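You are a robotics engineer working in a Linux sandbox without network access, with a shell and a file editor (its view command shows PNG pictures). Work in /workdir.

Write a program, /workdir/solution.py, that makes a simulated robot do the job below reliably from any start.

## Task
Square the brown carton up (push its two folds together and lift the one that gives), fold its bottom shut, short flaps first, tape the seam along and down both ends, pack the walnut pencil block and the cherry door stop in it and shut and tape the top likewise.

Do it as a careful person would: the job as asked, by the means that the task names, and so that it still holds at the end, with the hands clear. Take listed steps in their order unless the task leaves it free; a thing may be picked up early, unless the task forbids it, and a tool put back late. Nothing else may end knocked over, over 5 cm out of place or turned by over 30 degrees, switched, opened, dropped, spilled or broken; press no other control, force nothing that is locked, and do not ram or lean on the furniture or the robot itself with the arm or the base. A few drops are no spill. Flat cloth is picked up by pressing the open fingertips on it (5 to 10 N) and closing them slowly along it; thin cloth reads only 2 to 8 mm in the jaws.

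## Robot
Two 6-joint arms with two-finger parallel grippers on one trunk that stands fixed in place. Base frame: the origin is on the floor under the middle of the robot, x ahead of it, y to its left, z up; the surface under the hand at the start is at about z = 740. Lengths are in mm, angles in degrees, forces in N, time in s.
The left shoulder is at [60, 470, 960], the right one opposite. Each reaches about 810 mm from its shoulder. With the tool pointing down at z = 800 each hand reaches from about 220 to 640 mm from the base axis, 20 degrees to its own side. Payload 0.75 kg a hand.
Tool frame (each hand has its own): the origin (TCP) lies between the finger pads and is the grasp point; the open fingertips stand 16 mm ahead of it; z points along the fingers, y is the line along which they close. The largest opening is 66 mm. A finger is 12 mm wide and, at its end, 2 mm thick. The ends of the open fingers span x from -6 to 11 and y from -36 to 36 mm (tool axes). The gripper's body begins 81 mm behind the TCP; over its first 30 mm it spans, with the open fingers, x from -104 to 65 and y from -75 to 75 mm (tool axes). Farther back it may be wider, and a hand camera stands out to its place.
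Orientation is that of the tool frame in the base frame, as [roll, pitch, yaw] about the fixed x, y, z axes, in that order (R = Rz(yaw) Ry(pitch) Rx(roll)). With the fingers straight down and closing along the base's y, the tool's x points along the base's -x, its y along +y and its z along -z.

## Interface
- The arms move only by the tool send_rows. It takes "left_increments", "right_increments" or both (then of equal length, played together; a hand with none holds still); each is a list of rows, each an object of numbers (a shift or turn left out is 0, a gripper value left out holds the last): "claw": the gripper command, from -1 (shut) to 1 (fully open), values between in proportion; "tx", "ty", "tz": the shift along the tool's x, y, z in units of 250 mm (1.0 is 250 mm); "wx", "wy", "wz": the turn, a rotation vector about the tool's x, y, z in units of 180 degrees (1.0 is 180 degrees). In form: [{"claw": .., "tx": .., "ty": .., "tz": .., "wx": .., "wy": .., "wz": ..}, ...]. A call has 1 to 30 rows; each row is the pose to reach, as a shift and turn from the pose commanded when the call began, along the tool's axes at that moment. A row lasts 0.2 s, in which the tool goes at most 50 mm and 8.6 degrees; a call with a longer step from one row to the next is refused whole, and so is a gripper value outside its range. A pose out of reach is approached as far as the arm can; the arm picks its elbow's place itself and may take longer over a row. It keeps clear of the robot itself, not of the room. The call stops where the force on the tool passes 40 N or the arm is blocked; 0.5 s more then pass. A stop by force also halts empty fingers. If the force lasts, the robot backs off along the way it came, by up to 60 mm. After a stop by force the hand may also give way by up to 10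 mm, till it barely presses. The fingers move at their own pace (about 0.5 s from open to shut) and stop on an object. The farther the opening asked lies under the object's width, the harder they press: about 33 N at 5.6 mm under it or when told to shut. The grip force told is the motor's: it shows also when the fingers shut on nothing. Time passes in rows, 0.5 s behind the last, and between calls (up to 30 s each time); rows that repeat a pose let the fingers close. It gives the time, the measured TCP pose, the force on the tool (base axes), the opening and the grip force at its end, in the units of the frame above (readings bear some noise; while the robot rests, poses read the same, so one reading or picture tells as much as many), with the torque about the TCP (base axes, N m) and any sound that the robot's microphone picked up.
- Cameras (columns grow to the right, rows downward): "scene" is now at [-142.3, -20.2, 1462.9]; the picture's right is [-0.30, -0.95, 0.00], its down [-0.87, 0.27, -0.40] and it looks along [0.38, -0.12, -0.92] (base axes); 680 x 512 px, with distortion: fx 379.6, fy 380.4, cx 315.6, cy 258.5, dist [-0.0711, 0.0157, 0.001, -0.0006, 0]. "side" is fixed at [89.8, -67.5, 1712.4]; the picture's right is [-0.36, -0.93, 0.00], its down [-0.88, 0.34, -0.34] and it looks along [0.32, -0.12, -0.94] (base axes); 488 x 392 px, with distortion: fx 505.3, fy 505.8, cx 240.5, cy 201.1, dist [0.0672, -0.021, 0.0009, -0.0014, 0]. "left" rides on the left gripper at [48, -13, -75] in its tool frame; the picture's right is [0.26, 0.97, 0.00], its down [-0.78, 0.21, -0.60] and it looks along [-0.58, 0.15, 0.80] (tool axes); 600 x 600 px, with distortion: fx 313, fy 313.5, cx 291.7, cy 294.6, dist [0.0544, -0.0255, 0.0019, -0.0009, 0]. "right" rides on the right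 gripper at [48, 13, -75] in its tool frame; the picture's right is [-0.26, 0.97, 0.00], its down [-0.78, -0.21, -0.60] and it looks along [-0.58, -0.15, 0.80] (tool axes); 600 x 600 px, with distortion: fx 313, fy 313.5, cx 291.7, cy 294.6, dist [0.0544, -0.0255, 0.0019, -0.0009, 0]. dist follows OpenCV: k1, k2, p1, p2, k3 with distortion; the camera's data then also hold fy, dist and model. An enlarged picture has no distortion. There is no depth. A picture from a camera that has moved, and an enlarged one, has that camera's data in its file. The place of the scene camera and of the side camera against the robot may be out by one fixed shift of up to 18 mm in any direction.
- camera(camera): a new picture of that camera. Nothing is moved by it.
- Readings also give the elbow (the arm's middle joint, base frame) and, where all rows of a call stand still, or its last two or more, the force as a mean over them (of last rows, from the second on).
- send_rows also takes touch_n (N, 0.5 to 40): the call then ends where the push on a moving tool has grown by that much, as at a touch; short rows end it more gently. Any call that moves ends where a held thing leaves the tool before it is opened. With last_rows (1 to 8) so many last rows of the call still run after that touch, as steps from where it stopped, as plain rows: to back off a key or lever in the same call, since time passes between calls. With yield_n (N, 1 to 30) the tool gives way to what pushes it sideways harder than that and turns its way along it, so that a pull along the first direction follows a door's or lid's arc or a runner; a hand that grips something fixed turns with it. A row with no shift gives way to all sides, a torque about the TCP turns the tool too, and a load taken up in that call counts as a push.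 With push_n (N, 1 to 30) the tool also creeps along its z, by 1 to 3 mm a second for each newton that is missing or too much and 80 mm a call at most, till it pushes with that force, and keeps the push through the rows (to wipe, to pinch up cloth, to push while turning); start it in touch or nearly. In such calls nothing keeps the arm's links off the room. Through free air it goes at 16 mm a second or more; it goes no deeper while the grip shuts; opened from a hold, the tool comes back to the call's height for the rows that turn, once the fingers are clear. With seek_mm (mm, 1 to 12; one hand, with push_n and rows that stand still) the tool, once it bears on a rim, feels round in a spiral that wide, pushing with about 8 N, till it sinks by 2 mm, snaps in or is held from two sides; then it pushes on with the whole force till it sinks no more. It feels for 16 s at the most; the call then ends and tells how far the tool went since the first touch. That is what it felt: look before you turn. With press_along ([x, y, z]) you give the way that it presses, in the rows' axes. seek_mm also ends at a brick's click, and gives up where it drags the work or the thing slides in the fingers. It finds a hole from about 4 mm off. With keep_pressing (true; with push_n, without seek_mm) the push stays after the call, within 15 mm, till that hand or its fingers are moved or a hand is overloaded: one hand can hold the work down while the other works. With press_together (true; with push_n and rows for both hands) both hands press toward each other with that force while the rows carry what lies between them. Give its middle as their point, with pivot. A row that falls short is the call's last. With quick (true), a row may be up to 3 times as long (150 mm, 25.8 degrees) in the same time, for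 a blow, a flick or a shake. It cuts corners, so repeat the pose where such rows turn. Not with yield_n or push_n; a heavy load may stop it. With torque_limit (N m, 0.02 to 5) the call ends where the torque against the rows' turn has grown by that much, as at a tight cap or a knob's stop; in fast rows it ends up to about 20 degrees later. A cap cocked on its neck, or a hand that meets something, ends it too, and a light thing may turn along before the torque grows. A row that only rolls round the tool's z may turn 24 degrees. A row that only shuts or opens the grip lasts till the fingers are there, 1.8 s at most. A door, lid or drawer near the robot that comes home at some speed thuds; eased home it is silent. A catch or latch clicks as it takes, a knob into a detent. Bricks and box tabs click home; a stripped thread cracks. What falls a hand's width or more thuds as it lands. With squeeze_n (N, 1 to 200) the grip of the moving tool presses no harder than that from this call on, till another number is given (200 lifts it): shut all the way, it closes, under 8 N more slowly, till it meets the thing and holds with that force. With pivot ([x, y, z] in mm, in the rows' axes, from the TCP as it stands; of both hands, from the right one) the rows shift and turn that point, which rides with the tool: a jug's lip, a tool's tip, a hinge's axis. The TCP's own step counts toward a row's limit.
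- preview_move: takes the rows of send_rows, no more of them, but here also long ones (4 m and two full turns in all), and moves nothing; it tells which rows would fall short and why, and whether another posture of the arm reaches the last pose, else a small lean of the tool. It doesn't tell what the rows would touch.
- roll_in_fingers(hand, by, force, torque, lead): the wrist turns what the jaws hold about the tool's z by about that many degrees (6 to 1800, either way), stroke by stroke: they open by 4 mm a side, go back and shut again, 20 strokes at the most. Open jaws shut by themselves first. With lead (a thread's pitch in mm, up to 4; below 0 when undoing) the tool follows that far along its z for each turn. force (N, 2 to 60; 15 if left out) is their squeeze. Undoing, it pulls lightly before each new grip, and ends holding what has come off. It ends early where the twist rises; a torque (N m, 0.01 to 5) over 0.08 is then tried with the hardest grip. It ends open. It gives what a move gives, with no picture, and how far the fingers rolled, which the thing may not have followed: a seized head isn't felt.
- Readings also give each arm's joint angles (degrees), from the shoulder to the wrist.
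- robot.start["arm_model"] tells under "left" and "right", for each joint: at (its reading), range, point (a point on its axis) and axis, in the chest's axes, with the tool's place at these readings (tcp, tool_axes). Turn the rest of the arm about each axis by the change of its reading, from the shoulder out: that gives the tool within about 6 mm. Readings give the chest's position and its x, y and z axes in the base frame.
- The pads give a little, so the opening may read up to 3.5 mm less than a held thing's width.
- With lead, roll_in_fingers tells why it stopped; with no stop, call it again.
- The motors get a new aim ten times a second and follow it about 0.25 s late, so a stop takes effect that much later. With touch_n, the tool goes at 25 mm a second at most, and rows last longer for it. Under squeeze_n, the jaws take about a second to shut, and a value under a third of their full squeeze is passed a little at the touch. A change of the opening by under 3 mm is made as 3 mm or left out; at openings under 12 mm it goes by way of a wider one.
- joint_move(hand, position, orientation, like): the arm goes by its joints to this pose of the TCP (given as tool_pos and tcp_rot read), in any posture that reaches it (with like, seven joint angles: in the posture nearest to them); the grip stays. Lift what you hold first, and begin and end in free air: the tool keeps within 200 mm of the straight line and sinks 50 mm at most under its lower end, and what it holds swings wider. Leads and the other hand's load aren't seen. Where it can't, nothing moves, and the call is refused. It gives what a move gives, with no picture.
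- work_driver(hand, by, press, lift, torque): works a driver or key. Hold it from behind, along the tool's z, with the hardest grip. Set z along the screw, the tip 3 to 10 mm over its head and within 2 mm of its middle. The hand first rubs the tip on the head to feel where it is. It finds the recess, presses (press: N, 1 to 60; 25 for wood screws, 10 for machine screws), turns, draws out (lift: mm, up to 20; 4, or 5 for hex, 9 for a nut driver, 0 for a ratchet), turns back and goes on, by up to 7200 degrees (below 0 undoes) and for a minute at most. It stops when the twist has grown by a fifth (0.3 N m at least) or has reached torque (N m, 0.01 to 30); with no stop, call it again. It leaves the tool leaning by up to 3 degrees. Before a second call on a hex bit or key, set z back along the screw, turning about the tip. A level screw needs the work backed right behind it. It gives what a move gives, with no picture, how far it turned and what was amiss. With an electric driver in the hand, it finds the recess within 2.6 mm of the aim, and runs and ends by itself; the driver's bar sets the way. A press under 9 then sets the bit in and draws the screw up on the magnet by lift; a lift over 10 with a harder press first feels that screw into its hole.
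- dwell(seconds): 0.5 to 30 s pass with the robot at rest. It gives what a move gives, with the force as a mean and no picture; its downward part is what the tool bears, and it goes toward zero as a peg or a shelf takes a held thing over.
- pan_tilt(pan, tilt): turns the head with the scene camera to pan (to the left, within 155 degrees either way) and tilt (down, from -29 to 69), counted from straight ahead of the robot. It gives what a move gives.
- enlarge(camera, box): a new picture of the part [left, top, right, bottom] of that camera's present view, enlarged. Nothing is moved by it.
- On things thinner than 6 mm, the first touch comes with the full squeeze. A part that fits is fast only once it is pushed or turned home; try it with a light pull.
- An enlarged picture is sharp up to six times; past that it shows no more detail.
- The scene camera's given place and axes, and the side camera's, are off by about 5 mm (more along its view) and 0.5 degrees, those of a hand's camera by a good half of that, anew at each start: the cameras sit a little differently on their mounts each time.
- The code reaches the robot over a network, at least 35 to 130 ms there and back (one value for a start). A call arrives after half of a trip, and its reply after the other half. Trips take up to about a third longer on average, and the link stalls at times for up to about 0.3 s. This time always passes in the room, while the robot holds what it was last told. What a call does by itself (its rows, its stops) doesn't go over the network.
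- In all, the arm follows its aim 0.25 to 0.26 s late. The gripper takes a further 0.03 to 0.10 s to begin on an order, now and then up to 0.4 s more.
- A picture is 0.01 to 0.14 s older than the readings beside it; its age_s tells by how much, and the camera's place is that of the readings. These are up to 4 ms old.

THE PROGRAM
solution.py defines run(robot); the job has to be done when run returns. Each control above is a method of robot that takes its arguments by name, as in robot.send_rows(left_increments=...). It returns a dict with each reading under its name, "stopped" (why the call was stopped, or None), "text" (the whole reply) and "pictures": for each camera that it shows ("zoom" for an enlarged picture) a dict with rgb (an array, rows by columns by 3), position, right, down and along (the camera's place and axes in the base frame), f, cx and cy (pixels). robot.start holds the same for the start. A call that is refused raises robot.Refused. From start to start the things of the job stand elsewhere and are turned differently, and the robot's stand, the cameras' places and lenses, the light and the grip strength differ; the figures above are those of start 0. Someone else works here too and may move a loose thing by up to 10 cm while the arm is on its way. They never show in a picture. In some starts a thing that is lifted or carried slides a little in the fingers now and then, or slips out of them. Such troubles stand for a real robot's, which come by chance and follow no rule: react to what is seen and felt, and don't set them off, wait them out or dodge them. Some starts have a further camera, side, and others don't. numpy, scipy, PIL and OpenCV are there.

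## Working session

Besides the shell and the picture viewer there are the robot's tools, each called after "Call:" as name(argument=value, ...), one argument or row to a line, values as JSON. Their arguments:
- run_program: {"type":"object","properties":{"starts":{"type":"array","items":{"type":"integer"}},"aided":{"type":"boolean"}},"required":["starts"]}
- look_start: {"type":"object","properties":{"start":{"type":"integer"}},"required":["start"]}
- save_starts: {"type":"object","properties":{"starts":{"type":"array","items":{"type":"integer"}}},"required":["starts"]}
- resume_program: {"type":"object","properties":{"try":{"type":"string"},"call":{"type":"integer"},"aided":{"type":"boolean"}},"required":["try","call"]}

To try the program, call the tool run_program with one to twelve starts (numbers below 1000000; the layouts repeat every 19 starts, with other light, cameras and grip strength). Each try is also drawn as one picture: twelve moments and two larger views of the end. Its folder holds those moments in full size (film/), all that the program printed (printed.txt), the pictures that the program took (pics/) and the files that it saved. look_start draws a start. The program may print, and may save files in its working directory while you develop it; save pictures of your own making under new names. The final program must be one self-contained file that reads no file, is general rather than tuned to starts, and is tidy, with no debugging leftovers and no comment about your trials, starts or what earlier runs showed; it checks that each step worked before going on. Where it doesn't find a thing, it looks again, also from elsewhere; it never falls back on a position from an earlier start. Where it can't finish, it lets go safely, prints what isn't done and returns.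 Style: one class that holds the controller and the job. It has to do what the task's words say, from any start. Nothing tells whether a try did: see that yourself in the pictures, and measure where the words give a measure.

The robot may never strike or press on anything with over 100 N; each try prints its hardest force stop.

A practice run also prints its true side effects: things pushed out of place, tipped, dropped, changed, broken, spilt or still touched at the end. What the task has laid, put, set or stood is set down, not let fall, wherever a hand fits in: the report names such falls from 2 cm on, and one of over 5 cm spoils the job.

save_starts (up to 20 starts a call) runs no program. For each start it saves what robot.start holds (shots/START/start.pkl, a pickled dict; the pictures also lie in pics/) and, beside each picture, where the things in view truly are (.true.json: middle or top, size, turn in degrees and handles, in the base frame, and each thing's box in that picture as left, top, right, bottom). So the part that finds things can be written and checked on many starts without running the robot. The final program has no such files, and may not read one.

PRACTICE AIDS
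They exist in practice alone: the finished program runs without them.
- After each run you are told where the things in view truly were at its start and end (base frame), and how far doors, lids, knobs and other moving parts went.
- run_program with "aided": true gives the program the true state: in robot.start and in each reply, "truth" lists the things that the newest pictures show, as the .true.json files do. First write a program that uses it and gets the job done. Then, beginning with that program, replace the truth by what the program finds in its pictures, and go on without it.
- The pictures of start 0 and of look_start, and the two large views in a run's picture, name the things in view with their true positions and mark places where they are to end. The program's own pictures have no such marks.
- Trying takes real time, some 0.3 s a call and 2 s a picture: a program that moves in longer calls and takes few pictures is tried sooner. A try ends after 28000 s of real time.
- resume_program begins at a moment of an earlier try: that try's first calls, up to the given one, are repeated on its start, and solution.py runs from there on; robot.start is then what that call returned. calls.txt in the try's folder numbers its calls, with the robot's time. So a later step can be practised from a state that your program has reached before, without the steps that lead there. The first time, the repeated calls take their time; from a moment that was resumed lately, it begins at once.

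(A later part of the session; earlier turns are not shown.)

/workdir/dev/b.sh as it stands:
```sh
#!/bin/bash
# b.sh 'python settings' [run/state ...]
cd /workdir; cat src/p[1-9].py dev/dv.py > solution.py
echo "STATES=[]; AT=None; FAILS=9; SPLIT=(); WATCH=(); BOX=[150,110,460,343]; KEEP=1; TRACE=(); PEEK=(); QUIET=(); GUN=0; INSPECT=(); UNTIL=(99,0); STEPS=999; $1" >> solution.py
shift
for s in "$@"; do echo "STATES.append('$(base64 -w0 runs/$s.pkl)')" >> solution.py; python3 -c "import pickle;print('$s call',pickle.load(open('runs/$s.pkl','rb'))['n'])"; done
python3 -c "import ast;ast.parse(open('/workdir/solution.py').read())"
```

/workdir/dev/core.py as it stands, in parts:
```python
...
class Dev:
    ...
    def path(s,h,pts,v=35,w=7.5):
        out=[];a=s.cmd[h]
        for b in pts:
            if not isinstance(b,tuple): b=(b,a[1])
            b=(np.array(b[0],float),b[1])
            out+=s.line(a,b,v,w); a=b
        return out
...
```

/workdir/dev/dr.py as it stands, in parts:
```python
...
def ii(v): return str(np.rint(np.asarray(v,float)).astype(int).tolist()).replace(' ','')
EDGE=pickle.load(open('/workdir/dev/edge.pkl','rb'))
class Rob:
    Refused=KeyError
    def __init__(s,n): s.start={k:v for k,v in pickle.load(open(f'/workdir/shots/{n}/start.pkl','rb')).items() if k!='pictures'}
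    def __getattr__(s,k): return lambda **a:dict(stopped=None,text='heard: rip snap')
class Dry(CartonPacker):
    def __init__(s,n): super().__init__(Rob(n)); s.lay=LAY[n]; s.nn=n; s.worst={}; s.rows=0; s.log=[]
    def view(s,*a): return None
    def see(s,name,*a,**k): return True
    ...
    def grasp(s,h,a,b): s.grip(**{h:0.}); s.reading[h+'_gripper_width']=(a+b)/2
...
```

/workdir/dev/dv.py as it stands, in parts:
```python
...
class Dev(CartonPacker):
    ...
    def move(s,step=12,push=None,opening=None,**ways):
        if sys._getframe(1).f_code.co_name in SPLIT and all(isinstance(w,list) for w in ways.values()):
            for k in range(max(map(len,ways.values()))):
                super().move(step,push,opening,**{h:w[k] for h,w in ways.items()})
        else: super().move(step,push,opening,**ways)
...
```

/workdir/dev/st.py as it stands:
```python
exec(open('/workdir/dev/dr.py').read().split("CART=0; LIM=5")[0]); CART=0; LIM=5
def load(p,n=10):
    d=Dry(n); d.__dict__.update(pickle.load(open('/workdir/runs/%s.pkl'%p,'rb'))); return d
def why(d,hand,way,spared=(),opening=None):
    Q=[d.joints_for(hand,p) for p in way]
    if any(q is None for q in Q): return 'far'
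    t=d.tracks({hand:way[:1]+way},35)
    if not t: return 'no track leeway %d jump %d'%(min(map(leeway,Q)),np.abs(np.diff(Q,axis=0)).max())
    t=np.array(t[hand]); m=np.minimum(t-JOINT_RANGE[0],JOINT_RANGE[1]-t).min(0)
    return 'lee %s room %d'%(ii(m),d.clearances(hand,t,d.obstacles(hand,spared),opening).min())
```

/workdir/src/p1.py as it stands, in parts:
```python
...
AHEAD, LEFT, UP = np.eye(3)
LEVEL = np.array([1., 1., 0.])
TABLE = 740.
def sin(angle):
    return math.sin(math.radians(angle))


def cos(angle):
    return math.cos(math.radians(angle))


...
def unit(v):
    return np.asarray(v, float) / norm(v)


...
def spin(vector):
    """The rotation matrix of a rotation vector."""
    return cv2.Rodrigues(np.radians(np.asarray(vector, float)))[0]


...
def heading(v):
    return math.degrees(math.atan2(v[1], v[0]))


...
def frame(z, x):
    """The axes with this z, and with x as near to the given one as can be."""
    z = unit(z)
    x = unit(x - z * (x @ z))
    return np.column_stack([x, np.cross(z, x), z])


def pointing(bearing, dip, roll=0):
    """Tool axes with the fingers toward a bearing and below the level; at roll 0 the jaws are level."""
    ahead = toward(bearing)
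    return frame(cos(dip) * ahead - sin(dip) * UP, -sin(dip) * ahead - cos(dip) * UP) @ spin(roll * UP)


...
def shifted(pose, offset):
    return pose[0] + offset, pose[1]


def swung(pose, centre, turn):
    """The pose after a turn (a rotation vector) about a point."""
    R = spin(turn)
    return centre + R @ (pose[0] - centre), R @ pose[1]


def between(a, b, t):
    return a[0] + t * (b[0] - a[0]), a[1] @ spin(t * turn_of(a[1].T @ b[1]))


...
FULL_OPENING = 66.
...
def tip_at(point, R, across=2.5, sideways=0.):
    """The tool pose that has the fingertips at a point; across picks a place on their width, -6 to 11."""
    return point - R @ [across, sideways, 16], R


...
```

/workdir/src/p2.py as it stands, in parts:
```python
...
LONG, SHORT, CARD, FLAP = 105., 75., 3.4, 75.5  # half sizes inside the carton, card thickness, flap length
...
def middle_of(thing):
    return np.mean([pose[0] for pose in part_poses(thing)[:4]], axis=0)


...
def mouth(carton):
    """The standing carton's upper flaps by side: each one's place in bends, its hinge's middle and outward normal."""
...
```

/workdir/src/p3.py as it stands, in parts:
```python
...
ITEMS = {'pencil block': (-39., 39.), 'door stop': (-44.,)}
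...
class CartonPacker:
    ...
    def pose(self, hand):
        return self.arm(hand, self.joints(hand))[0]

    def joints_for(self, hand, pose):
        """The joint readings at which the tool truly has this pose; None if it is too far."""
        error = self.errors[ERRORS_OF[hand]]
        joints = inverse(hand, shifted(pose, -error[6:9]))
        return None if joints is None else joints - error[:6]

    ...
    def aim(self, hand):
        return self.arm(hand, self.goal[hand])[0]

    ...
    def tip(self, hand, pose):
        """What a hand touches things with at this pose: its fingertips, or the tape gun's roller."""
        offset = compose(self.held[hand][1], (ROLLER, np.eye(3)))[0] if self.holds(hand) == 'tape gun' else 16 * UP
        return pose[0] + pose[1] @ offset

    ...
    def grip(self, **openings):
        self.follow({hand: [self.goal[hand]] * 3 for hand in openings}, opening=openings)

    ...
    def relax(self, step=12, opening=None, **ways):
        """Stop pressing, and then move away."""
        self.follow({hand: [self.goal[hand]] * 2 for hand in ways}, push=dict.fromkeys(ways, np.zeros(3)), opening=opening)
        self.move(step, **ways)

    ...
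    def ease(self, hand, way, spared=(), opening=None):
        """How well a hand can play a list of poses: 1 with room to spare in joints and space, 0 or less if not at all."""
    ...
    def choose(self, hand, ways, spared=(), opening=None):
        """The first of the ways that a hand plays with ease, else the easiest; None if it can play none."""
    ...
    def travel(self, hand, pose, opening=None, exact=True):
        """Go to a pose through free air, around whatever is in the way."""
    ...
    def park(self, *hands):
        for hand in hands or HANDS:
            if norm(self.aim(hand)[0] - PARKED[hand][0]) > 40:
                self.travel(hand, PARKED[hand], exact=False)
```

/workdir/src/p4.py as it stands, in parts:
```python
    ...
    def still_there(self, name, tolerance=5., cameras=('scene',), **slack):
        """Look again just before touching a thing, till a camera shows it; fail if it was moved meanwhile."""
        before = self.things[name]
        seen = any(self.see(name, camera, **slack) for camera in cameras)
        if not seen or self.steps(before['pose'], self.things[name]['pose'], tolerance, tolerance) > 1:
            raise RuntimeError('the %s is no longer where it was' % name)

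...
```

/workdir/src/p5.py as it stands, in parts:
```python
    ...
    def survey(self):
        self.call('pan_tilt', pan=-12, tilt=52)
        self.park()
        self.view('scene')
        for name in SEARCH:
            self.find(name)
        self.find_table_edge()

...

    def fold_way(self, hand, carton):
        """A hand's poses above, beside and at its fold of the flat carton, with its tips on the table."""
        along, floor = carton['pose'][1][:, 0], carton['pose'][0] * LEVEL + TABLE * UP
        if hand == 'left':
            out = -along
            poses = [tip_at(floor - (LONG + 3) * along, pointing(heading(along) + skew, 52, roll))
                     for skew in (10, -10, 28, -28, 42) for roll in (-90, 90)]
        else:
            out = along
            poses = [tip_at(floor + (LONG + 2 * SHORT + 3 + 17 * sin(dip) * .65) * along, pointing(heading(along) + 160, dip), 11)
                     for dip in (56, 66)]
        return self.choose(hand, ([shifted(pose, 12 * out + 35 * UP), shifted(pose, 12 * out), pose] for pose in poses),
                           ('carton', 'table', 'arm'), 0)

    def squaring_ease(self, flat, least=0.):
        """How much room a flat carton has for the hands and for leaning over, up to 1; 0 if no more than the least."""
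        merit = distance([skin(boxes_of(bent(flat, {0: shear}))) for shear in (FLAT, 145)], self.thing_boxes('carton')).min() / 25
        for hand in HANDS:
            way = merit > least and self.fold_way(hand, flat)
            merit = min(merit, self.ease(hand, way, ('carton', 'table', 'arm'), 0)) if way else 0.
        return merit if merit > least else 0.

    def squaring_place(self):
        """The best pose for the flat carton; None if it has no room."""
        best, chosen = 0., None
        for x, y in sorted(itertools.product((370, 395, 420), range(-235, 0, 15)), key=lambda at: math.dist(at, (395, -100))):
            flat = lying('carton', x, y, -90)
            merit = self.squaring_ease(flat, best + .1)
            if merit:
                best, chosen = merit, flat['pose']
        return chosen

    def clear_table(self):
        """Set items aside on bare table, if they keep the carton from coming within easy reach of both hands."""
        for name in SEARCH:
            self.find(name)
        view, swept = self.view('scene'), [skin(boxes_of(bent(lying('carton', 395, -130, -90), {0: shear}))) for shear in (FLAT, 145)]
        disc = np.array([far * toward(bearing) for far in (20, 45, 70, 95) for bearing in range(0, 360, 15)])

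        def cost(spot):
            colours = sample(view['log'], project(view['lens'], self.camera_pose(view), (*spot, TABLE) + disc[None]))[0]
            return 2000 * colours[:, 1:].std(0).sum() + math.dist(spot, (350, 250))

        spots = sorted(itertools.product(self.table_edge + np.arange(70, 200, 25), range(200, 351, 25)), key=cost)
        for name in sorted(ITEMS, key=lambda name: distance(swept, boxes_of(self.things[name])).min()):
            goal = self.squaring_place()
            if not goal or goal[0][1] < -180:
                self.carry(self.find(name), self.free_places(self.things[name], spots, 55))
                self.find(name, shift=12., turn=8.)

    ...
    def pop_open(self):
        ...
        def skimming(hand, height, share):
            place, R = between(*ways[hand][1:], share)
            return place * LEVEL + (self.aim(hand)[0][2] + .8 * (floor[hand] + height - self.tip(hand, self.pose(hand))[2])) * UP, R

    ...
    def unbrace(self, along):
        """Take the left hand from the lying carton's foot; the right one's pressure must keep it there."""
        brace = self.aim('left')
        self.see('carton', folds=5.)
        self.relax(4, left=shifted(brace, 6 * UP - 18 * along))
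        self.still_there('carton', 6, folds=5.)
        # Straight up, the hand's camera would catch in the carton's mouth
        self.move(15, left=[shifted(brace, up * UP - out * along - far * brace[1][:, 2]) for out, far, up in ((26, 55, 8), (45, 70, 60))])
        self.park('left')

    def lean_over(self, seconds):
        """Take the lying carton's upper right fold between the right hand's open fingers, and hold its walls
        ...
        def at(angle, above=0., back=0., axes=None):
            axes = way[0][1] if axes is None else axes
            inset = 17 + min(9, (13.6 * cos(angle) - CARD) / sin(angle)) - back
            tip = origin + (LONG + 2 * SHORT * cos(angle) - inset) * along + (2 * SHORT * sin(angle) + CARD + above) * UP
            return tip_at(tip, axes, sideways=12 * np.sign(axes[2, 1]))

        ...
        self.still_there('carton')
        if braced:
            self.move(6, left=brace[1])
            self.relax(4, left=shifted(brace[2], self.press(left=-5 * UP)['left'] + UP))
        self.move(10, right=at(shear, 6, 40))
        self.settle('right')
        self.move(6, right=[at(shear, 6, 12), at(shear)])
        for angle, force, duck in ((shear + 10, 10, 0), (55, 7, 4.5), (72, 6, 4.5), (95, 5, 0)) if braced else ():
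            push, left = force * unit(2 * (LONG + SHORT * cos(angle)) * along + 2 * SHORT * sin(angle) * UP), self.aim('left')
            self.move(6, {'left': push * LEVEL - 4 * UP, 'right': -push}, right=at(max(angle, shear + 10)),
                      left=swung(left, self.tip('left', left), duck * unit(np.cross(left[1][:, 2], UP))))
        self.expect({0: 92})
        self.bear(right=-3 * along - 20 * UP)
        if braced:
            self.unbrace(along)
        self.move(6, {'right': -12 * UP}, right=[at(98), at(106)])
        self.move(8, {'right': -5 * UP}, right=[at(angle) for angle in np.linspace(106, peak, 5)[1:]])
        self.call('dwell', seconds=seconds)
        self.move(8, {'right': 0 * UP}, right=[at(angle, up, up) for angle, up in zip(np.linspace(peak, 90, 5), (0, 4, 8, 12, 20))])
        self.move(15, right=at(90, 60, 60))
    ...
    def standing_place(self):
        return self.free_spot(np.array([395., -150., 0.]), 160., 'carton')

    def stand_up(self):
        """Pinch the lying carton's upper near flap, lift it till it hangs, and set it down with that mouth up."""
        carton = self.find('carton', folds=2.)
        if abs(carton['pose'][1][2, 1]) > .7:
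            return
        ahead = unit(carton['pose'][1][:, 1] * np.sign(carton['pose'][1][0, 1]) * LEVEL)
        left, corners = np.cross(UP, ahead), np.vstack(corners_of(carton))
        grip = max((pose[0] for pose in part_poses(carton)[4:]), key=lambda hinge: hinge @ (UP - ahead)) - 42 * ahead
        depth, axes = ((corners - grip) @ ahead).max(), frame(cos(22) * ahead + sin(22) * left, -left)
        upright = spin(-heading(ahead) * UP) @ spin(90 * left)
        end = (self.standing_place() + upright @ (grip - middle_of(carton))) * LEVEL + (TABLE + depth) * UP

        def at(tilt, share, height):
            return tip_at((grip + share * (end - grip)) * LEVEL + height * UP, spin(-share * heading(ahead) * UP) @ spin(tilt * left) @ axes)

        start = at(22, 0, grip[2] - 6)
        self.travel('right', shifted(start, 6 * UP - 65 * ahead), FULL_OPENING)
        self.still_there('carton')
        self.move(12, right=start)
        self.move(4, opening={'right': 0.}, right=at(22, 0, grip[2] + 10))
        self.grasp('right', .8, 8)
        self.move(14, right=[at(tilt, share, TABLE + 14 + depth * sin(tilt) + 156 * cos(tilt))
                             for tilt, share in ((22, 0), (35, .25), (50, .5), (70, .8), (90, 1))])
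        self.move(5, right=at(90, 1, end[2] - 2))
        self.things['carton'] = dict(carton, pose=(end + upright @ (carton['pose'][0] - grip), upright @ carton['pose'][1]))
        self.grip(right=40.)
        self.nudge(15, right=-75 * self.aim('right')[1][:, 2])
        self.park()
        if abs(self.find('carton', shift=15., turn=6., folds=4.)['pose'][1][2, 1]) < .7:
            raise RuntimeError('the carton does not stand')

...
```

```bash
cd /workdir; cat > /tmp/e.py <<'E'
import sys; sys.path.insert(0,'/tmp'); from ed import *
cut('p5','''    def fold_way(''','''    def squaring_ease(''','''    def ducked(self, pose, angle):
        """The left hand's pose with its wrist lowered about its fingertips."""
        return swung(pose, self.tip('left', pose), angle * unit(np.cross(pose[1][:, 2], UP)))

    @staticmethod
    def unbracing(brace, along):
        """The left hand's way from the lying carton's foot. Straight up, its camera would catch in the carton's mouth."""
        return [shifted(brace, up * UP - out * along - far * brace[1][:, 2]) for out, far, up in ((18, 0, 6), (26, 55, 8), (45, 70, 60))]

    def fold_way(self, hand, carton):
        """A hand's poses above, beside and at its fold of the flat carton, with its tips on the table. The left one
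        must also be able to duck there, and to leave."""
        along, floor = carton['pose'][1][:, 0], carton['pose'][0] * LEVEL + TABLE * UP

        def approach(pose, out):
            return [shifted(pose, 12 * out + 35 * UP), shifted(pose, 12 * out), pose]

        if hand == 'left':
            poses = [tip_at(floor - (LONG + 3) * along, pointing(heading(along) + skew, 52, roll))
                     for skew in (10, -10, 28, -28, 42) for roll in (-90, 90)]
            ways = (approach(pose, -along) + [low] + self.unbracing(low, along) for pose in poses for low in [self.ducked(pose, 9)])
        else:
            ways = (approach(tip_at(floor + (LONG + 2 * SHORT + 3 + 11 * sin(dip)) * along, pointing(heading(along) + 160, dip), 11), along)
                    for dip in (56, 66))
        return self.choose(hand, ways, ('carton', 'table', 'arm'), 0)

''')
sub('p5','between(*ways[hand][1:], share)','between(*ways[hand][1:3], share)')
cut('p5','''        brace = self.aim('left')
        self.see('carton', folds=5.)''','''        self.park('left')

    def lean_over''','''        way = self.unbracing(self.aim('left'), along)
        self.see('carton', folds=5.)
        self.relax(4, left=way[0])
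        self.still_there('carton', 6, folds=5.)
        self.move(15, left=way[1:])
''')
sub('p5','''            push, left = force * unit(2 * (LONG + SHORT * cos(angle)) * along + 2 * SHORT * sin(angle) * UP), self.aim('left')
            self.move(6, {'left': push * LEVEL - 4 * UP, 'right': -push}, right=at(max(angle, shear + 10)),
                      left=swung(left, self.tip('left', left), duck * unit(np.cross(left[1][:, 2], UP))))
''','''            push = force * unit(2 * (LONG + SHORT * cos(angle)) * along + 2 * SHORT * sin(angle) * UP)
            self.move(6, {'left': push * LEVEL - 4 * UP, 'right': -push},
                      left=self.ducked(self.aim('left'), duck), right=at(max(angle, shear + 10)))
''')
cut('p5','''        depth, axes = ((corners - grip) @ ahead).max()''','''        self.things['carton'] = dict(carton, pose=(end + upright''','''        depth, upright = ((corners - grip) @ ahead).max(), spin(-heading(ahead) * UP) @ spin(90 * left)
        end = (self.standing_place() + upright @ (grip - middle_of(carton))) * LEVEL + (TABLE + depth) * UP
        stages = [(22, 0, grip[2] - 6), (22, 0, grip[2] + 10)]
        stages += [(tilt, share, TABLE + 14 + depth * sin(tilt) + 156 * cos(tilt))
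                   for tilt, share in ((22, 0), (35, .25), (50, .5), (70, .8), (90, 1))] + [(90, 1, end[2] - 2)]

        def lifting(skew):
            axes = frame(cos(skew) * ahead + sin(skew) * left, -left)
            poses = [tip_at((grip + share * (end - grip)) * LEVEL + height * UP, spin(-share * heading(ahead) * UP) @ spin(tilt * left) @ axes)
                     for tilt, share, height in stages]
            return [shifted(poses[0], 6 * UP - 65 * ahead)] + poses

        way = self.choose('right', map(lifting, (22, 12, 0, -12, 34)), ('carton',), FULL_OPENING)
        if not way:
            raise RuntimeError('the flap is out of reach')
        self.travel('right', way[0], FULL_OPENING)
        self.still_there('carton')
        self.move(12, right=way[1])
        self.move(4, opening={'right': 0.}, right=way[2])
        self.grasp('right', .8, 8)
        self.move(14, right=way[3:-1])
        self.move(5, right=way[-1])
''')
E
python3 /tmp/e.py; sed -i 's/    def view(s,\*a): return None/    def view(s,*a): return VIEW/' dev/dr.py; python3 - <<'E'
s=open('/workdir/dev/dr.py').read()
s=s.replace("class Rob:","VIEW=dict(camera='scene',log=np.zeros((512,680,3),np.float32),lens=(380,380,315,258,0,0,0,0),pose=(np.array([0,0,1460.]),np.diag([1.,-1,-1])))\nclass Rob:")
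open('/workdir/dev/dr.py','w').write(s)
E
cat > /tmp/a.py <<'E'
exec(open('/workdir/dev/st.py').read())
from multiprocessing import Pool
def f(n):
    d=Dry(n); d.survey(); g0=d.squaring_place(); t=time.time()
    try: d.clear_table()
    except RuntimeError as e: return '%d %s'%(n,e)
    g=d.squaring_place()
    if not g: return '%d none'%n
    c=dict(d.things['carton'],pose=g)
    w=d.fold_way('left',c)
    return '%d %.0fs goal %s -> %s ease %.2f left %s'%(n,time.time()-t,g0 and ii(g0[0][:2]),ii(g[0][:2]),d.squaring_ease(c),ii(d.joints_for('left',w[2])))+' '+' '.join('%s%s'%(k[0],ii(d.things[k]['pose'][0][:2])) for k in ITEMS)+str(d.log)
with Pool(2) as p: print(*p.map(f,range(19)),sep='\n')
E
time python3 /tmp/a.py
```

```text
0 2s goal [395,-190] -> [370,-175] ease 0.91 left [54,51,80,48,21,24] p[436,89] d[360,250]['ld']
1 2s goal [420,-190] -> [395,-145] ease 1.00 left [50,49,83,53,23,15] p[551,74] d[345,250]['ld']
2 3s goal [370,-25] -> [370,-25] ease 0.67 left [37,41,102,65,37,-27] p[475,256] d[298,239][]
3 3s goal [370,-205] -> [395,-115] ease 0.92 left [44,51,79,53,40,-5] p[365,275] d[318,141]['lp']
4 3s goal [370,-205] -> [395,-100] ease 1.00 left [43,49,83,55,39,-9] p[340,275] d[304,158]['lp']
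5 3s goal [395,-100] -> [395,-100] ease 1.00 left [46,45,93,66,22,-2] p[469,221] d[339,231][]
6 6s goal [370,-235] -> [420,-160] ease 0.93 left [45,60,60,45,45,7] p[324,250] d[387,123]['lp']
7 2s goal [370,-115] -> [370,-115] ease 0.46 left [46,48,85,57,37,-8] p[488,200] d[315,141][]
8 3s goal [420,-100] -> [420,-100] ease 0.87 left [39,59,61,44,60,-12] p[540,187] d[377,154][]
9 2s goal [395,-100] -> [395,-100] ease 1.00 left [46,45,93,66,22,-2] p[533,277] d[430,298][]
10 3s goal [370,-175] -> [370,-175] ease 0.27 left [64,49,82,-40,15,-39] p[483,112] d[347,109][]
11 3s goal [395,-100] -> [395,-100] ease 1.00 left [46,45,93,66,22,-2] p[503,279] d[378,283][]
12 2s goal [370,-205] -> [370,-100] ease 0.97 left [49,43,98,72,20,-7] p[548,84] d[355,250]['ld']
13 4s goal [370,-70] -> [370,-70] ease 0.78 left [46,40,104,80,20,-18] p[554,272] d[388,235][]
14 3s goal [370,-70] -> [370,-70] ease 0.68 left [46,40,104,80,20,-18] p[415,200] d[293,263][]
15 2s goal [395,-100] -> [395,-100] ease 1.00 left [41,56,69,46,56,-14] p[553,168] d[381,168][]
16 3s goal [370,-235] -> [370,-100] ease 1.00 left [43,52,76,49,52,-16] p[579,45] d[370,250]['ld']
17 4s goal [420,-85] -> [420,-85] ease 0.98 left [38,57,65,45,59,-15] p[560,239] d[387,183][]
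18 3s goal [395,-175] -> [395,-175] ease 0.99 left [48,58,63,45,43,8] p[480,151] d[310,54][]
real	0m42.632s
user	1m19.787s
sys	0m0.246s
```

```bash
cd /workdir; cat > /tmp/e.py <<'E'
import sys; sys.path.insert(0,'/tmp'); from ed import *
sub('p5','''    def squaring_place(self):
        """The best pose for the flat carton; None if it has no room."""
        best, chosen = 0., None
        for x, y in sorted(itertools.product((370, 395, 420), range(-235, 0, 15)), key=lambda at: math.dist(at, (395, -100))):
''','''    def squaring_place(self, least=0., farthest=-235):
        """The best pose for the flat carton, no farther to the right than given; None if none has more than the least ease."""
        best, chosen = least, None
        for x, y in sorted(itertools.product((370, 395, 420), range(farthest, 0, 15)), key=lambda at: math.dist(at, (395, -100))):
''')
sub('p5','''            goal = self.squaring_place()
            if not goal or goal[0][1] < -180:
''','''            if not self.squaring_place(.5, -175):
''')
sub('p5','''        goal = self.squaring_place()
        if not goal:''','''        goal = self.squaring_place(.5, -175) or self.squaring_place()
        if not goal:''')
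E
python3 /tmp/e.py; sed -i 's/    g=d.squaring_place()$/    g=d.squaring_place(.5,-175) or d.squaring_place()/' /tmp/a.py; python3 /tmp/a.py; (python3 dev/dr.py 'range(0,19,2)' > /tmp/d0.txt & python3 dev/dr.py 'range(1,19,2)' > /tmp/d1.txt; wait); cat /tmp/d0.txt /tmp/d1.txt | cut -c1-200
```

```text
0 2s goal [395,-190] -> [370,-175] ease 0.91 left [54,51,80,48,21,24] p[436,89] d[360,250]['ld']
1 1s goal [420,-190] -> [395,-145] ease 1.00 left [50,49,83,53,23,15] p[551,74] d[345,250]['ld']
2 4s goal [370,-25] -> [370,-25] ease 0.67 left [37,41,102,65,37,-27] p[475,256] d[298,239][]
3 3s goal [370,-205] -> [395,-115] ease 0.92 left [44,51,79,53,40,-5] p[365,275] d[318,141]['lp']
4 2s goal [370,-205] -> [395,-100] ease 1.00 left [43,49,83,55,39,-9] p[340,275] d[304,158]['lp']
5 3s goal [395,-100] -> [395,-100] ease 1.00 left [46,45,93,66,22,-2] p[469,221] d[339,231][]
6 5s goal [370,-235] -> [420,-160] ease 0.93 left [45,60,60,45,45,7] p[324,250] d[387,123]['lp']
7 2s goal [370,-115] -> [370,-70] ease 0.97 left [42,44,94,62,36,-18] p[488,200] d[360,250]['ld']
8 4s goal [420,-100] -> [420,-100] ease 0.87 left [39,59,61,44,60,-12] p[540,187] d[377,154][]
9 2s goal [395,-100] -> [395,-100] ease 1.00 left [46,45,93,66,22,-2] p[533,277] d[430,298][]
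10 3s goal [370,-175] -> [395,-85] ease 0.97 left [41,48,86,56,39,-12] p[355,250] d[280,350]['lp', 'ld']
11 3s goal [395,-100] -> [395,-100] ease 1.00 left [46,45,93,66,22,-2] p[503,279] d[378,283][]
12 2s goal [370,-205] -> [370,-100] ease 0.97 left [49,43,98,72,20,-7] p[548,84] d[355,250]['ld']
13 4s goal [370,-70] -> [370,-70] ease 0.78 left [46,40,104,80,20,-18] p[554,272] d[388,235][]
14 3s goal [370,-70] -> [370,-70] ease 0.68 left [46,40,104,80,20,-18] p[415,200] d[293,263][]
15 2s goal [395,-100] -> [395,-100] ease 1.00 left [41,56,69,46,56,-14] p[553,168] d[381,168][]
16 2s goal [370,-235] -> [370,-100] ease 1.00 left [43,52,76,49,52,-16] p[579,45] d[370,250]['ld']
17 4s goal [420,-85] -> [420,-85] ease 0.98 left [38,57,65,45,59,-15] p[560,239] d[387,183][]
18 1s goal [395,-175] -> [395,-175] ease 0.99 left [48,58,63,45,43,8] p[480,151] d[310,54][]
0 32s rows 6874 [370,-250] [395,-150] [395,-150] [395,-150] ld ld rd lp rp
2 35s rows 6867 [370,-100] [395,-150] [395,-150] [395,-150] ld rd lp rp
4 35s rows 6837 [395,-175] [395,-150] [395,-150] [395,-150] lp ld rd lp rp
6 27s rows 7083 [420,-235] [395,-150] [395,-150] [395,-150] lp lp rp ld rd
8 32s rows 6744 [420,-175] [395,-150] [395,-150] [395,-150] ld rd lp rp
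10 35s rows 7012 [395,-160] [395,-150] [395,-150] [395,-150] lp ld ld rd lp rp
12 30s rows 6902 [370,-175] [395,-150] [395,-150] [395,-150] ld ld rd lp rp
14 32s rows 6735 [370,-145] [375,-150] [375,-150] [375,-150] ld rd lp rp
16 36s rows 6909 [370,-175] [395,-150] [395,-150] [395,-150] ld ld rd lp rp
18 34s rows 6627 [400,-240] [395,-150] [395,-150] [395,-150] ld rd lp rp
lean_over:31 l body 10 [(7, 0), (7, 2), (7, 4), (7, 6)]
unbrace:4 l body 10 [(7, 0), (7, 2), (7, 4), (7, 6)]
tape_half:18 r arm 10 [(6, 0), (6, 2), (6, 4), (6, 6)]
tape_half:20 r arm 10 [(6, 0), (6, 2), (6, 4), (6, 6)]
tape_half:22 r arm 10 [(8, 0), (8, 2), (8, 4), (8, 6)]
swivel:24 l joint 9 [(4, 0), (4, 2), (4, 4), (4, 6)]
lower_in:11 r things 10 [(4, 0), (4, 2), (4, 4), (4, 6)]
lower_in:13 r things 10 [(6, 18), (7, 0), (7, 2), (7, 4)]
swivel:26 r joint 10 [(1, 14), (4, 0), (4, 2), (4, 4)]
swivel:27 r joint 10 [(1, 14), (4, 0), (4, 2), (4, 4)]
tape_half:14 r joint 8 [(1, 6), (1, 8), (1, 16), (2, 2)]
fold_far_flap:8 r things 1 [(9, 2)]
pick:4 l joint 1 [(3, 6)]
pick:6 l joint 1 [(3, 6)]
carry:17 l joint 1 [(3, 6)]
pick:2 r joint 2 [(4, 6), (4, 10)]
lean_over:41 r joint 1 [(3, 14)]
swivel:31 l things 1 [(9, 14)]
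swivel:29 r joint 1 [(4, 14)]
1 30s rows 7072 [395,-220] [395,-150] [395,-150] [395,-150] ld ld rd lp rp
3 36s rows 6881 [395,-190] [395,-150] [395,-150] [395,-150] lp ld rd lp rp
5 38s rows 6740 [395,-175] [395,-150] [395,-150] [395,-150] ld rd lp rp
7 33s rows 6822 [370,-145] [395,-150] [395,-150] [395,-150] ld ld rd lp rp
9 58s rows 6829 [395,-175] [395,-150] [395,-150] [395,-150] ld rd lp rp
11 37s rows 6796 [395,-175] [395,-150] [395,-150] [395,-150] ld rd lp rp
13 38s rows 6765 [370,-145] [395,-150] [395,-150] [395,-150] ld rd lp rp
15 40s rows 6831 [395,-175] [395,-150] [395,-150] [395,-150] ld rd lp rp
17 39s rows 6825 [420,-160] [395,-150] [395,-150] [395,-150] ld rd lp rp
lean_over:31 l body 9 [(7, 1), (7, 3), (7, 5), (7, 7)]
unbrace:4 l body 9 [(7, 1), (7, 3), (7, 5), (7, 7)]
tape_half:18 r arm 9 [(6, 1), (6, 3), (6, 5), (6, 7)]
tape_half:20 r arm 9 [(6, 1), (6, 3), (6, 5), (6, 7)]
tape_half:22 r arm 9 [(8, 1), (8, 3), (8, 5), (8, 7)]
swivel:24 l joint 9 [(4, 1), (4, 3), (4, 5), (4, 7)]
lower_in:11 r things 9 [(4, 1), (4, 3), (4, 5), (4, 7)]
lower_in:13 r things 9 [(7, 1), (7, 3), (7, 5), (7, 7)]
swivel:26 r joint 9 [(4, 1), (4, 3), (4, 5), (4, 7)]
swivel:27 r joint 9 [(4, 1), (4, 3), (4, 5), (4, 7)]
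tape_half:14 r joint 7 [(2, 7), (2, 11), (2, 15), (3, 3)]
pick:2 r joint 4 [(3, 13), (4, 15), (5, 3), (5, 11)]
fold_far_flap:8 r things 1 [(9, 13)]
release_flap:4 r things 1 [(9, 13)]
release_flap:5 r things 1 [(9, 13)]
lower_in:9 r joint 2 [(0, 15), (1, 17)]
```

```bash
cd /workdir; sed -i "s/print('\\\\n'\*3+'.'\*1300)/print('\\\\n'*1400)/" dev/dv.py; grep -n "1400" dev/dv.py; dev/b.sh "FAILS=9"
```

```text
124:        print('\n'*1400); print(*s.log,sep='\n'); print('== end at',s.at,'call',s.n,'t %.0f'%s.reading['clock'])
```

Call:
run_program(
  starts=[171,172,174,175,177,178,181,164,168,170,165,166],
  aided=true,
)

```text
start 171: the program ran to its end; ended at 1770 s after 869 calls; force stops 0; side effects: none; picture: runs/117_start171/film.png
truly, at the start (base frame, mm): brown carton middle [345.0, -280.0, 742.0], turned -90.0 degrees; walnut pencil block middle [436.0, 89.0, 759.0], turned 95.0 degrees; brown carton inside top [300.0, -280.0, 818.0], turned -90.0 degrees; cherry door stop middle [293.0, 77.0, 757.0], turned -125.0 degrees; brown carton left bottom flap middle [260.0, -250.0, 748.0], turned to 0.0 degrees (shut 90.0, open 0.0); brown carton left wall middle [345.0, -250.0, 748.0], turned to 2.0 degrees (shut 90.0, open 0.0); brown carton back wall middle [345.0, -430.0, 751.0], turned to 178.0 degrees (shut 90.0, open 0.0); brown carton back bottom flap middle [256.0, -430.0, 751.0], turned to 0.0 degrees (shut 90.0, open 0.0); brown carton front bottom flap middle [256.0, -280.0, 742.0], turned to 0.0 degrees (shut 90.0, open 0.0); brown carton left top flap middle [430.0, -250.0, 748.0], turned to 0.0 degrees (shut 90.0, open 0.0); brown carton back top flap middle [434.0, -430.0, 751.0], turned to 0.0 degrees (shut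 90.0, open 0.0); brown carton front top flap middle [434.0, -280.0, 742.0], turned to 0.0 degrees (shut 90.0, open 0.0); red tape gun middle [365.0, -630.0, 769.0], turned 0.0 degrees; carton leaflet middle [645.0, -280.0, 873.0], turned -90.0 degrees; blue buffing cloth middle [551.0, 255.0, 758.0], its own corners [[442.0, 226.0, 741.0], [550.0, 252.0, 741.0], [671.0, 322.0, 741.0], [574.0, 191.0, 741.0]], 26% lying open
truly, at the end (base frame, mm): brown carton middle [496.0, -141.0, 866.0], turned 95.0 degrees; walnut pencil block middle [436.0, 89.0, 759.0], turned 95.0 degrees; brown carton inside top [420.0, -148.0, 911.0], turned 95.0 degrees; cherry door stop middle [308.0, 257.0, 757.0], turned -125.0 degrees
truly, parts that move: brown carton left bottom flap turns from 90 (shut) to 0 (open) degrees: 0 at the start, 0 to 137.5 on the way, 90 at the end; brown carton left wall turns from 90 (shut) to 0 (open) degrees: 2 at the start, 2 to 135 on the way, 88.8 at the end; brown carton back wall turns from 90 (shut) to 0 (open) degrees: 178 at the start, 45 to 178 on the way, 91.2 at the end; brown carton back bottom flap turns from 90 (shut) to 0 (open) degrees: 0 at the start, -13.9 to 90.3 on the way, 90.3 at the end; brown carton front bottom flap turns from 90 (shut) to 0 (open) degrees: 0 at the start, -2.4 to 90.3 on the way, 90.3 at the end; brown carton left top flap turns from 90 (shut) to 0 (open) degrees: 0 at the start, -0.1 to 0 on the way, -0.1 at the end; brown carton back top flap turns from 90 (shut) to 0 (open) degrees: 0 at the start, 0 to 4.7 on the way, 1 at the end; brown carton front top flap turns from 90 (shut) to 0 (open) degrees: 0 at the start, 0 to 2.1 on the way, 0.9 at the end
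 gun FAIL
  858 search tape gun FAIL
  861 see tape gun 0.26 FAIL at [378,-245,826] yaw -28
  862 search tape gun FAIL
  862 search tape gun FAIL
  865 see tape gun 0.16 FAIL at [378,-246,826] yaw -30
  866 search tape gun 0.40 at [516,-304,826] yaw -27
  867 see tape gun 0.22 FAIL at [517,-307,826] yaw -26
  867 search tape gun FAIL
While backing off: the tape gun is not to be seen

























































































































































































































































































































































































































































































































































































































































































































































































































































































































































































































































































































































































































































































































































































































































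!! 434 9_2 the tape gun has slipped out of the hand take_gun:1753 move:2217 move:780 [89,90,90,90,90,0,1,0,0]
!! 530 9_3 the tape gun has slipped out of the hand tape_half:1870 tear_off:1835 move:2217 [89,90,90,90,90,1,2,0,0]
!! 615 9_2 the tape gun is no longer where it was take_gun:1749 slide_out:1978 still_there:1061 [89,90,90,90,90,1,1,0,0]
!! 696 9_2 the tape gun is no longer where it was take_gun:1749 slide_out:1978 still_there:1061 [89,90,90,90,90,1,1,0,0]
!! 769 9_2 the tape gun is no longer where it was take_gun:1749 slide_out:1978 still_there:1061 [89,90,90,90,90,1,1,0,0]
!! 851 9_2 the tape gun is not to be seen take_gun:1741 find:1048 [89,90,90,90,90,1,1,0,0]
== end at (9, 0) call 869 t 1770

start 172: the program ran to its end; ended at 2621 s after 1231 calls; force stops 1, the hardest at 40 N; side effects: none; picture: runs/117_start172/film.png
truly, at the start (base frame, mm): brown carton middle [377.0, -370.0, 742.0], turned -54.0 degrees; walnut pencil block middle [551.0, 74.0, 759.0], turned 132.0 degrees; brown carton inside top [341.0, -397.0, 819.0], turned -54.0 degrees; cherry door stop middle [350.0, 52.0, 757.0], turned 126.0 degrees; brown carton left bottom flap middle [291.0, -396.0, 749.0], turned to 0.0 degrees (shut 90.0, open 0.0); brown carton front bottom flap middle [305.0, -422.0, 742.0], turned to 0.0 degrees (shut 90.0, open 0.0); brown carton left wall middle [360.0, -346.0, 749.0], turned to 2.0 degrees (shut 90.0, open 0.0); brown carton left top flap middle [428.0, -296.0, 749.0], turned to 0.0 degrees (shut 90.0, open 0.0); brown carton back bottom flap middle [393.0, -544.0, 751.0], turned to 0.2 degrees (shut 90.0, open 0.0); brown carton front top flap middle [449.0, -318.0, 742.0], turned to 0.0 degrees (shut 90.0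, open 0.0); brown carton back wall middle [465.0, -492.0, 751.0], turned to 178.0 degrees (shut 90.0, open 0.0); brown carton right bottom flap middle [414.0, -566.0, 744.0], turned to -0.0 degrees (shut 90.0, open 0.0); brown carton back top flap middle [537.0, -440.0, 751.0], turned to 0.0 degrees (shut 90.0, open 0.0); brown carton right top flap middle [551.0, -467.0, 744.0], turned to -0.0 degrees (shut 90.0, open 0.0); blue buffing cloth middle [651.0, 255.0, 758.0], its own corners [[542.0, 226.0, 741.0], [650.0, 252.0, 741.0], [771.0, 322.0, 741.0], [674.0, 191.0, 741.0]], 26% lying open
truly, at the end (base frame, mm): brown carton middle [493.0, -66.0, 792.0], turned -95.0 degrees; walnut pencil block middle [406.0, -43.0, 765.0], turned 171.0 degrees; brown carton inside top [416.0, -60.0, 748.0], turned -95.0 degrees; cherry door stop middle [408.0, -86.0, 763.0], turned -6.0 degrees; red tape gun middle [495.0, -639.0, 769.0], turned -10.0 degrees; brown carton left wall middle [425.0, 44.0, 792.0], turned to 87.9 degrees (shut 90.0, open 0.0); brown carton left top flap middle [423.0, 6.0, 839.0], turned to 90.0 degrees (shut 90.0, open 0.0); blue buffing cloth middle [651.0, 255.0, 758.0], its own corners [[542.0, 226.0, 741.0], [650.0, 252.0, 741.0], [771.0, 322.0, 741.0], [674.0, 191.0, 741.0]], 26% lying open; brown carton back top flap middle [377.0, -62.0, 843.0], turned to 90.3 degrees (shut 90.0, open 0.0); brown carton left bottom flap middle [423.0, 6.0, 745.0], turned to 89.7 degrees (shut 90.0, open 0.0)
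truly, parts that move: brown carton left bottom flap turns from 90 (shut) to 0 (open) degrees: 0 at the start, 0 to 137.5 on the way, 89.7 at the end; brown carton front bottom flap turns from 90 (shut) to 0 (open) degrees: 0 at the start, -2.6 to 90.3 on the way, 90 at the end; brown carton left wall turns from 90 (shut) to 0 (open) degrees: 2 at the start, 2 to 134.6 on the way, 87.9 at the end; brown carton left top flap turns from 90 (shut) to 0 (open) degrees: 0 at the start, -1 to 136 on the way, 90 at the end; brown carton back bottom flap turns from 90 (shut) to 0 (open) degrees: 0.2 at the start, -13 to 90.3 on the way, 90 at the end; brown carton front top flap turns from 90 (shut) to 0 (open) degrees: 0 at the start, 0 to 90.3 on the way, 90.3 at the end; brown carton back wall turns from 90 (shut) to 0 (open) degrees: 178 at the start, 45.4 to 178 on the way, 92.1 at the end; brown carton right bottom flap turns from 90 (shut) to 0 (open) degrees: -0 at the start, -0.1 to 137.1 on the way, 89.7 at the end
1,0]
  1226 tape right True [57,59,57,59,-2,0,-1,1]
== 18_0 check_seam call 1227 t 2620 cpu 242
  1228 see carton 0.62 at [412,-61,793] yaw -94 bends [88,90,90,91,90,90,90,90,90] true [88,90,90,90,90,90,90,90,90] err [-4,1,1] [-4,1,1]
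  1229 tape scene True [51,55,51,55,-1,1,-1,0]
  1230 see carton 0.60 at [412,-61,793] yaw -94 bends [88,90,90,91,90,90,90,90,90] true [88,?,?,90,?,?,90,90,?] err [-4,1,1]
  1231 tape scene True [49,56,49,55,-1,1,-1,0]

























































































































































































































































































































































































































































































































































































































































































































































































































































































































































































































































































































































































































































































































































































































































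!! 939 16_3 the tape gun has slipped out of the hand tape_half:1871 relax:808 follow:2200 [88,90,90,90,90,90,90,90,90]
!! 965 16_0 the carton cannot be turned here face_untaped_end:1881 swivel:1423 [?,?,?,?,?,?,?,?,?]
!! 996 16_0 the carton cannot be turned here face_untaped_end:1881 swivel:1423 [88,90,90,90,90,90,90,90,90]
!! 1086 16_2 a move was stopped: stopped in row 1 (right hand): the force on the tool passed its limit  take_gun:1743 lay_gun_flat:1728 pick:1666 [88,90,90,90,90,90,90,90,90]
!! 1111 16_0 the carton cannot be turned here face_untaped_end:1881 swivel:1423 [88,90,90,90,90,90,90,90,90]
== end at (99, 0) call 1231 t 2620

start 174: the program ran to its end; ended at 2546 s after 1185 calls; force stops 0; side effects: none; picture: runs/117_start174/film.png
truly, at the start (base frame, mm): brown carton middle [434.0, -149.0, 742.0], turned -112.0 degrees; walnut pencil block middle [444.0, 143.0, 759.0], turned -122.0 degrees; brown carton inside top [393.0, -133.0, 818.0], turned -112.0 degrees; cherry door stop middle [318.0, 141.0, 757.0], turned -94.0 degrees; brown carton front bottom flap middle [352.0, -117.0, 742.0], turned to 0.0 degrees (shut 90.0, open 0.0); brown carton back bottom flap middle [296.0, -256.0, 751.0], turned to 0.0 degrees (shut 90.0, open 0.0); brown carton back wall middle [379.0, -289.0, 751.0], turned to 178.0 degrees (shut 90.0, open 0.0); brown carton left bottom flap middle [366.0, -90.0, 748.0], turned to 0.0 degrees (shut 90.0, open 0.0); brown carton left wall middle [445.0, -121.0, 748.0], turned to 2.0 degrees (shut 90.0, open 0.0); brown carton right bottom flap middle [289.0, -285.0, 744.0], turned to -0.0 degrees (shut 90.0, open 0.0); brown carton left top flap middle [524.0, -153.0, 748.0], turned to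 0.0 degrees (shut 90.0, open 0.0); brown carton front top flap middle [517.0, -182.0, 742.0], turned to 0.0 degrees (shut 90.0, open 0.0); brown carton back top flap middle [461.0, -321.0, 751.0], turned to 0.0 degrees (shut 90.0, open 0.0); carton leaflet middle [702.0, -127.0, 873.0], turned -106.0 degrees
truly, at the end (base frame, mm): brown carton middle [428.0, -143.0, 792.0], turned -92.0 degrees; walnut pencil block middle [352.0, -123.0, 765.0], turned 174.0 degrees; brown carton inside top [351.0, -140.0, 748.0], turned -92.0 degrees; cherry door stop middle [358.0, -167.0, 763.0], turned -4.0 degrees; red tape gun middle [447.0, -586.0, 769.0], turned 21.0 degrees; blue buffing cloth middle [601.0, 355.0, 758.0], its own corners [[492.0, 326.0, 741.0], [600.0, 352.0, 741.0], [721.0, 422.0, 741.0], [624.0, 291.0, 741.0]], 26% lying open; brown carton right wall middle [346.0, -248.0, 792.0], turned to 88.4 degrees (shut 90.0, open 0.0); brown carton right top flap middle [347.0, -210.0, 839.0], turned to 90.0 degrees (shut 90.0, open 0.0); brown carton left wall middle [355.0, -35.0, 792.0], turned to 88.4 degrees (shut 90.0, open 0.0); brown carton left top flap middle [354.0, -73.0, 839.0], turned to 90.0 degrees (shut 90.0, open 0.0)
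truly, parts that move: brown carton front bottom flap turns from 90 (shut) to 0 (open) degrees: 0 at the start, -1.3 to 90.3 on the way, 90 at the end; brown carton back bottom flap turns from 90 (shut) to 0 (open) degrees: 0 at the start, -14.2 to 90.4 on the way, 90 at the end; brown carton back wall turns from 90 (shut) to 0 (open) degrees: 178 at the start, 45 to 178 on the way, 91.6 at the end; brown carton left bottom flap turns from 90 (shut) to 0 (open) degrees: 0 at the start, 0 to 138.1 on the way, 89.7 at the end; brown carton left wall turns from 90 (shut) to 0 (open) degrees: 2 at the start, 2 to 135 on the way, 88.4 at the end; brown carton right bottom flap turns from 90 (shut) to 0 (open) degrees: -0 at the start, -0 to 137.3 on the way, 89.7 at the end; brown carton left top flap turns from 90 (shut) to 0 (open) degrees: 0 at the start, -0.3 to 136.5 on the way, 90 at the end; brown carton front top flap turns from 90 (shut) to 0 (open) degrees: 0 at the start, -2.9 to 90.3 on the way, 90.3 at the end
91,91,90,90,90,90] true [88,?,?,?,?,?,?,90,90] err [4,-9,1] [7,-9,1]
  1180 tape right True [60,63,56,61,-2,0,0,1]
== 18_0 check_seam call 1181 t 2546 cpu 262
  1182 see carton 0.70 at [356,-150,793] yaw -91 bends [89,90,90,91,91,90,90,90,90] true [88,90,90,90,90,90,90,90,90] err [4,-9,1] [7,-9,1]
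  1183 tape scene True [52,57,51,60,0,1,-2,1]
  1184 see carton 0.71 at [356,-150,793] yaw -91 bends [89,90,90,91,91,90,90,90,90] true [88,?,?,?,?,?,?,90,90] err [5,-8,1] [7,-9,1]
  1185 tape scene True [32,47,33,51,-1,2,-2,1]

























































































































































































































































































































































































































































































































































































































































































































































































































































































































































































































































































































































































































































































































































































































































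!! 56 2_0 the door stop is no longer where it was bring_near:1224 clear_table:1178 carry:1932 [2,0,0,0,0,0,0,0,?]
!! 404 9_0 the left hand finds no free way face_untaped_end:1881 swivel:1425 travel:915 [88,90,90,90,90,1,1,0,0]
!! 413 9_0 the left hand finds no free way face_untaped_end:1881 swivel:1425 travel:915 [?,90,?,?,90,1,?,?,0]
!! 418 9_0 the left hand finds no free way face_untaped_end:1881 swivel:1425 travel:915 [?,90,?,?,90,1,?,?,0]
!! 1105 17_1 the tape does not go down the end mend_tail:1820 [88,90,90,90,90,90,90,90,90]
== end at (99, 0) call 1185 t 2546

start 175: the program ran to its end; ended at 3215 s after 1521 calls; force stops 0; side effects: none; picture: runs/117_start175/film.png
truly, at the start (base frame, mm): brown carton middle [391.0, -243.0, 742.0], turned -88.0 degrees; walnut pencil block middle [467.0, 45.0, 759.0], turned -92.0 degrees; brown carton inside top [346.0, -245.0, 818.0], turned -88.0 degrees; cherry door stop middle [304.0, 158.0, 757.0], turned -165.0 degrees; brown carton left wall middle [390.0, -213.0, 748.0], turned to 2.0 degrees (shut 90.0, open 0.0); brown carton left bottom flap middle [305.0, -216.0, 748.0], turned to 0.0 degrees (shut 90.0, open 0.0); brown carton front bottom flap middle [302.0, -247.0, 742.0], turned to 0.0 degrees (shut 90.0, open 0.0); brown carton back wall middle [396.0, -393.0, 751.0], turned to 178.0 degrees (shut 90.0, open 0.0); brown carton back bottom flap middle [308.0, -396.0, 751.0], turned to 0.0 degrees (shut 90.0, open 0.0); brown carton left top flap middle [475.0, -210.0, 748.0], turned to 0.0 degrees (shut 90.0, open 0.0); brown carton front top flap middle [480.0, -240.0, 742.0], turned to 0.0 degrees (shut 90.0, open 0.0); brown carton right wall middle [397.0, -423.0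, 744.0], turned to 2.0 degrees (shut 90.0, open 0.0); brown carton right bottom flap middle [313.0, -426.0, 744.0], turned to -0.0 degrees (shut 90.0, open 0.0); brown carton back top flap middle [485.0, -390.0, 751.0], turned to 0.0 degrees (shut 90.0, open 0.0); carton leaflet middle [695.0, -230.0, 873.0], turned -90.0 degrees; red tape gun middle [415.0, -580.0, 769.0], turned 0.0 degrees
truly, at the end (base frame, mm): brown carton middle [462.0, -149.0, 792.0], turned -92.0 degrees; walnut pencil block middle [375.0, -129.0, 765.0], turned -4.0 degrees; brown carton inside top [385.0, -146.0, 748.0], turned -92.0 degrees; cherry door stop middle [381.0, -172.0, 763.0], turned -3.0 degrees; red tape gun middle [420.0, -587.0, 769.0], turned -1.0 degrees; blue buffing cloth middle [601.0, 305.0, 758.0], its own corners [[492.0, 276.0, 741.0], [600.0, 302.0, 741.0], [721.0, 372.0, 741.0], [624.0, 241.0, 741.0]], 26% lying open; brown carton right wall middle [381.0, -255.0, 792.0], turned to 88.4 degrees (shut 90.0, open 0.0); brown carton right top flap middle [381.0, -217.0, 839.0], turned to 90.0 degrees (shut 90.0, open 0.0); brown carton left wall middle [390.0, -41.0, 792.0], turned to 88.4 degrees (shut 90.0, open 0.0)
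truly, parts that move: brown carton left wall turns from 90 (shut) to 0 (open) degrees: 2 at the start, 2 to 135 on the way, 88.4 at the end; brown carton left bottom flap turns from 90 (shut) to 0 (open) degrees: 0 at the start, 0 to 137.1 on the way, 89.7 at the end; brown carton front bottom flap turns from 90 (shut) to 0 (open) degrees: 0 at the start, -3.5 to 90.3 on the way, 90 at the end; brown carton back wall turns from 90 (shut) to 0 (open) degrees: 178 at the start, 45 to 178 on the way, 91.6 at the end; brown carton back bottom flap turns from 90 (shut) to 0 (open) degrees: 0 at the start, -14.2 to 90.4 on the way, 90 at the end; brown carton left top flap turns from 90 (shut) to 0 (open) degrees: 0 at the start, 0 to 135 on the way, 90 at the end; brown carton front top flap turns from 90 (shut) to 0 (open) degrees: 0 at the start, -2.1 to 90.3 on the way, 90.3 at the end; brown carton right wall turns from 90 (shut) to 0 (open) degrees: 2 at the start, 2 to 135 on the way, 88.4 at the end
at [386,-148,792] yaw -92 bends [88,90,90,91,90,90,90,90,90] true [88,?,?,?,?,?,?,?,90] err [1,-1,1] [1,0,0]
  1521 tape scene True [40,53,40,53,0,1,0,0]











































































































































































































































































































































































































































































































































































































































































































































































































































































































































































































































































































































































































































































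













































































































































































!! 182 4_0 no fold of the carton gives pop_open:1273 [2,0,0,0,0,0,0,0,?]
!! 236 4_1 the carton has fallen flat square:1349 [10,0,0,0,0,0,0,0,?]
!! 444 7_3 the tape gun has slipped out of the hand take_gun:1753 move:2217 move:780 [88,86,86,90,90,2,6,0,?]
!! 603 9_2 the tape gun has slipped out of the hand take_gun:1753 move:2217 move:780 [88,90,90,90,90,0,1,0,0]
!! 1203 17_0 the tape gun has slipped out of the hand return_gun:1780 put_away:2072 put_gun_back:1771 [88,?,?,?,?,?,?,?,90]
!! 1217 17_0 the tape gun is no longer where it was return_gun:1784 take_gun:1751 pick:1667 [88,90,?,?,90,90,90,?,90]
!! 1339 17_1 the tape does not go down the end mend_tail:1820 [88,90,90,90,90,90,90,90,90]
!! 1417 17_1 the tape does not go down the end mend_tail:1820 [88,90,90,90,90,90,90,90,90]
!! 1485 17_1 the tape gun has slipped out of the hand mend_tail:1818 return_gun:1780 put_away:2072 [88,?,?,?,90,?,?,?,90]
== end at (99, 0) call 1521 t 3214

start 177: the program ran to its end; ended at 3047 s after 1431 calls; force stops 0; side effects: none; picture: runs/117_start177/film.png
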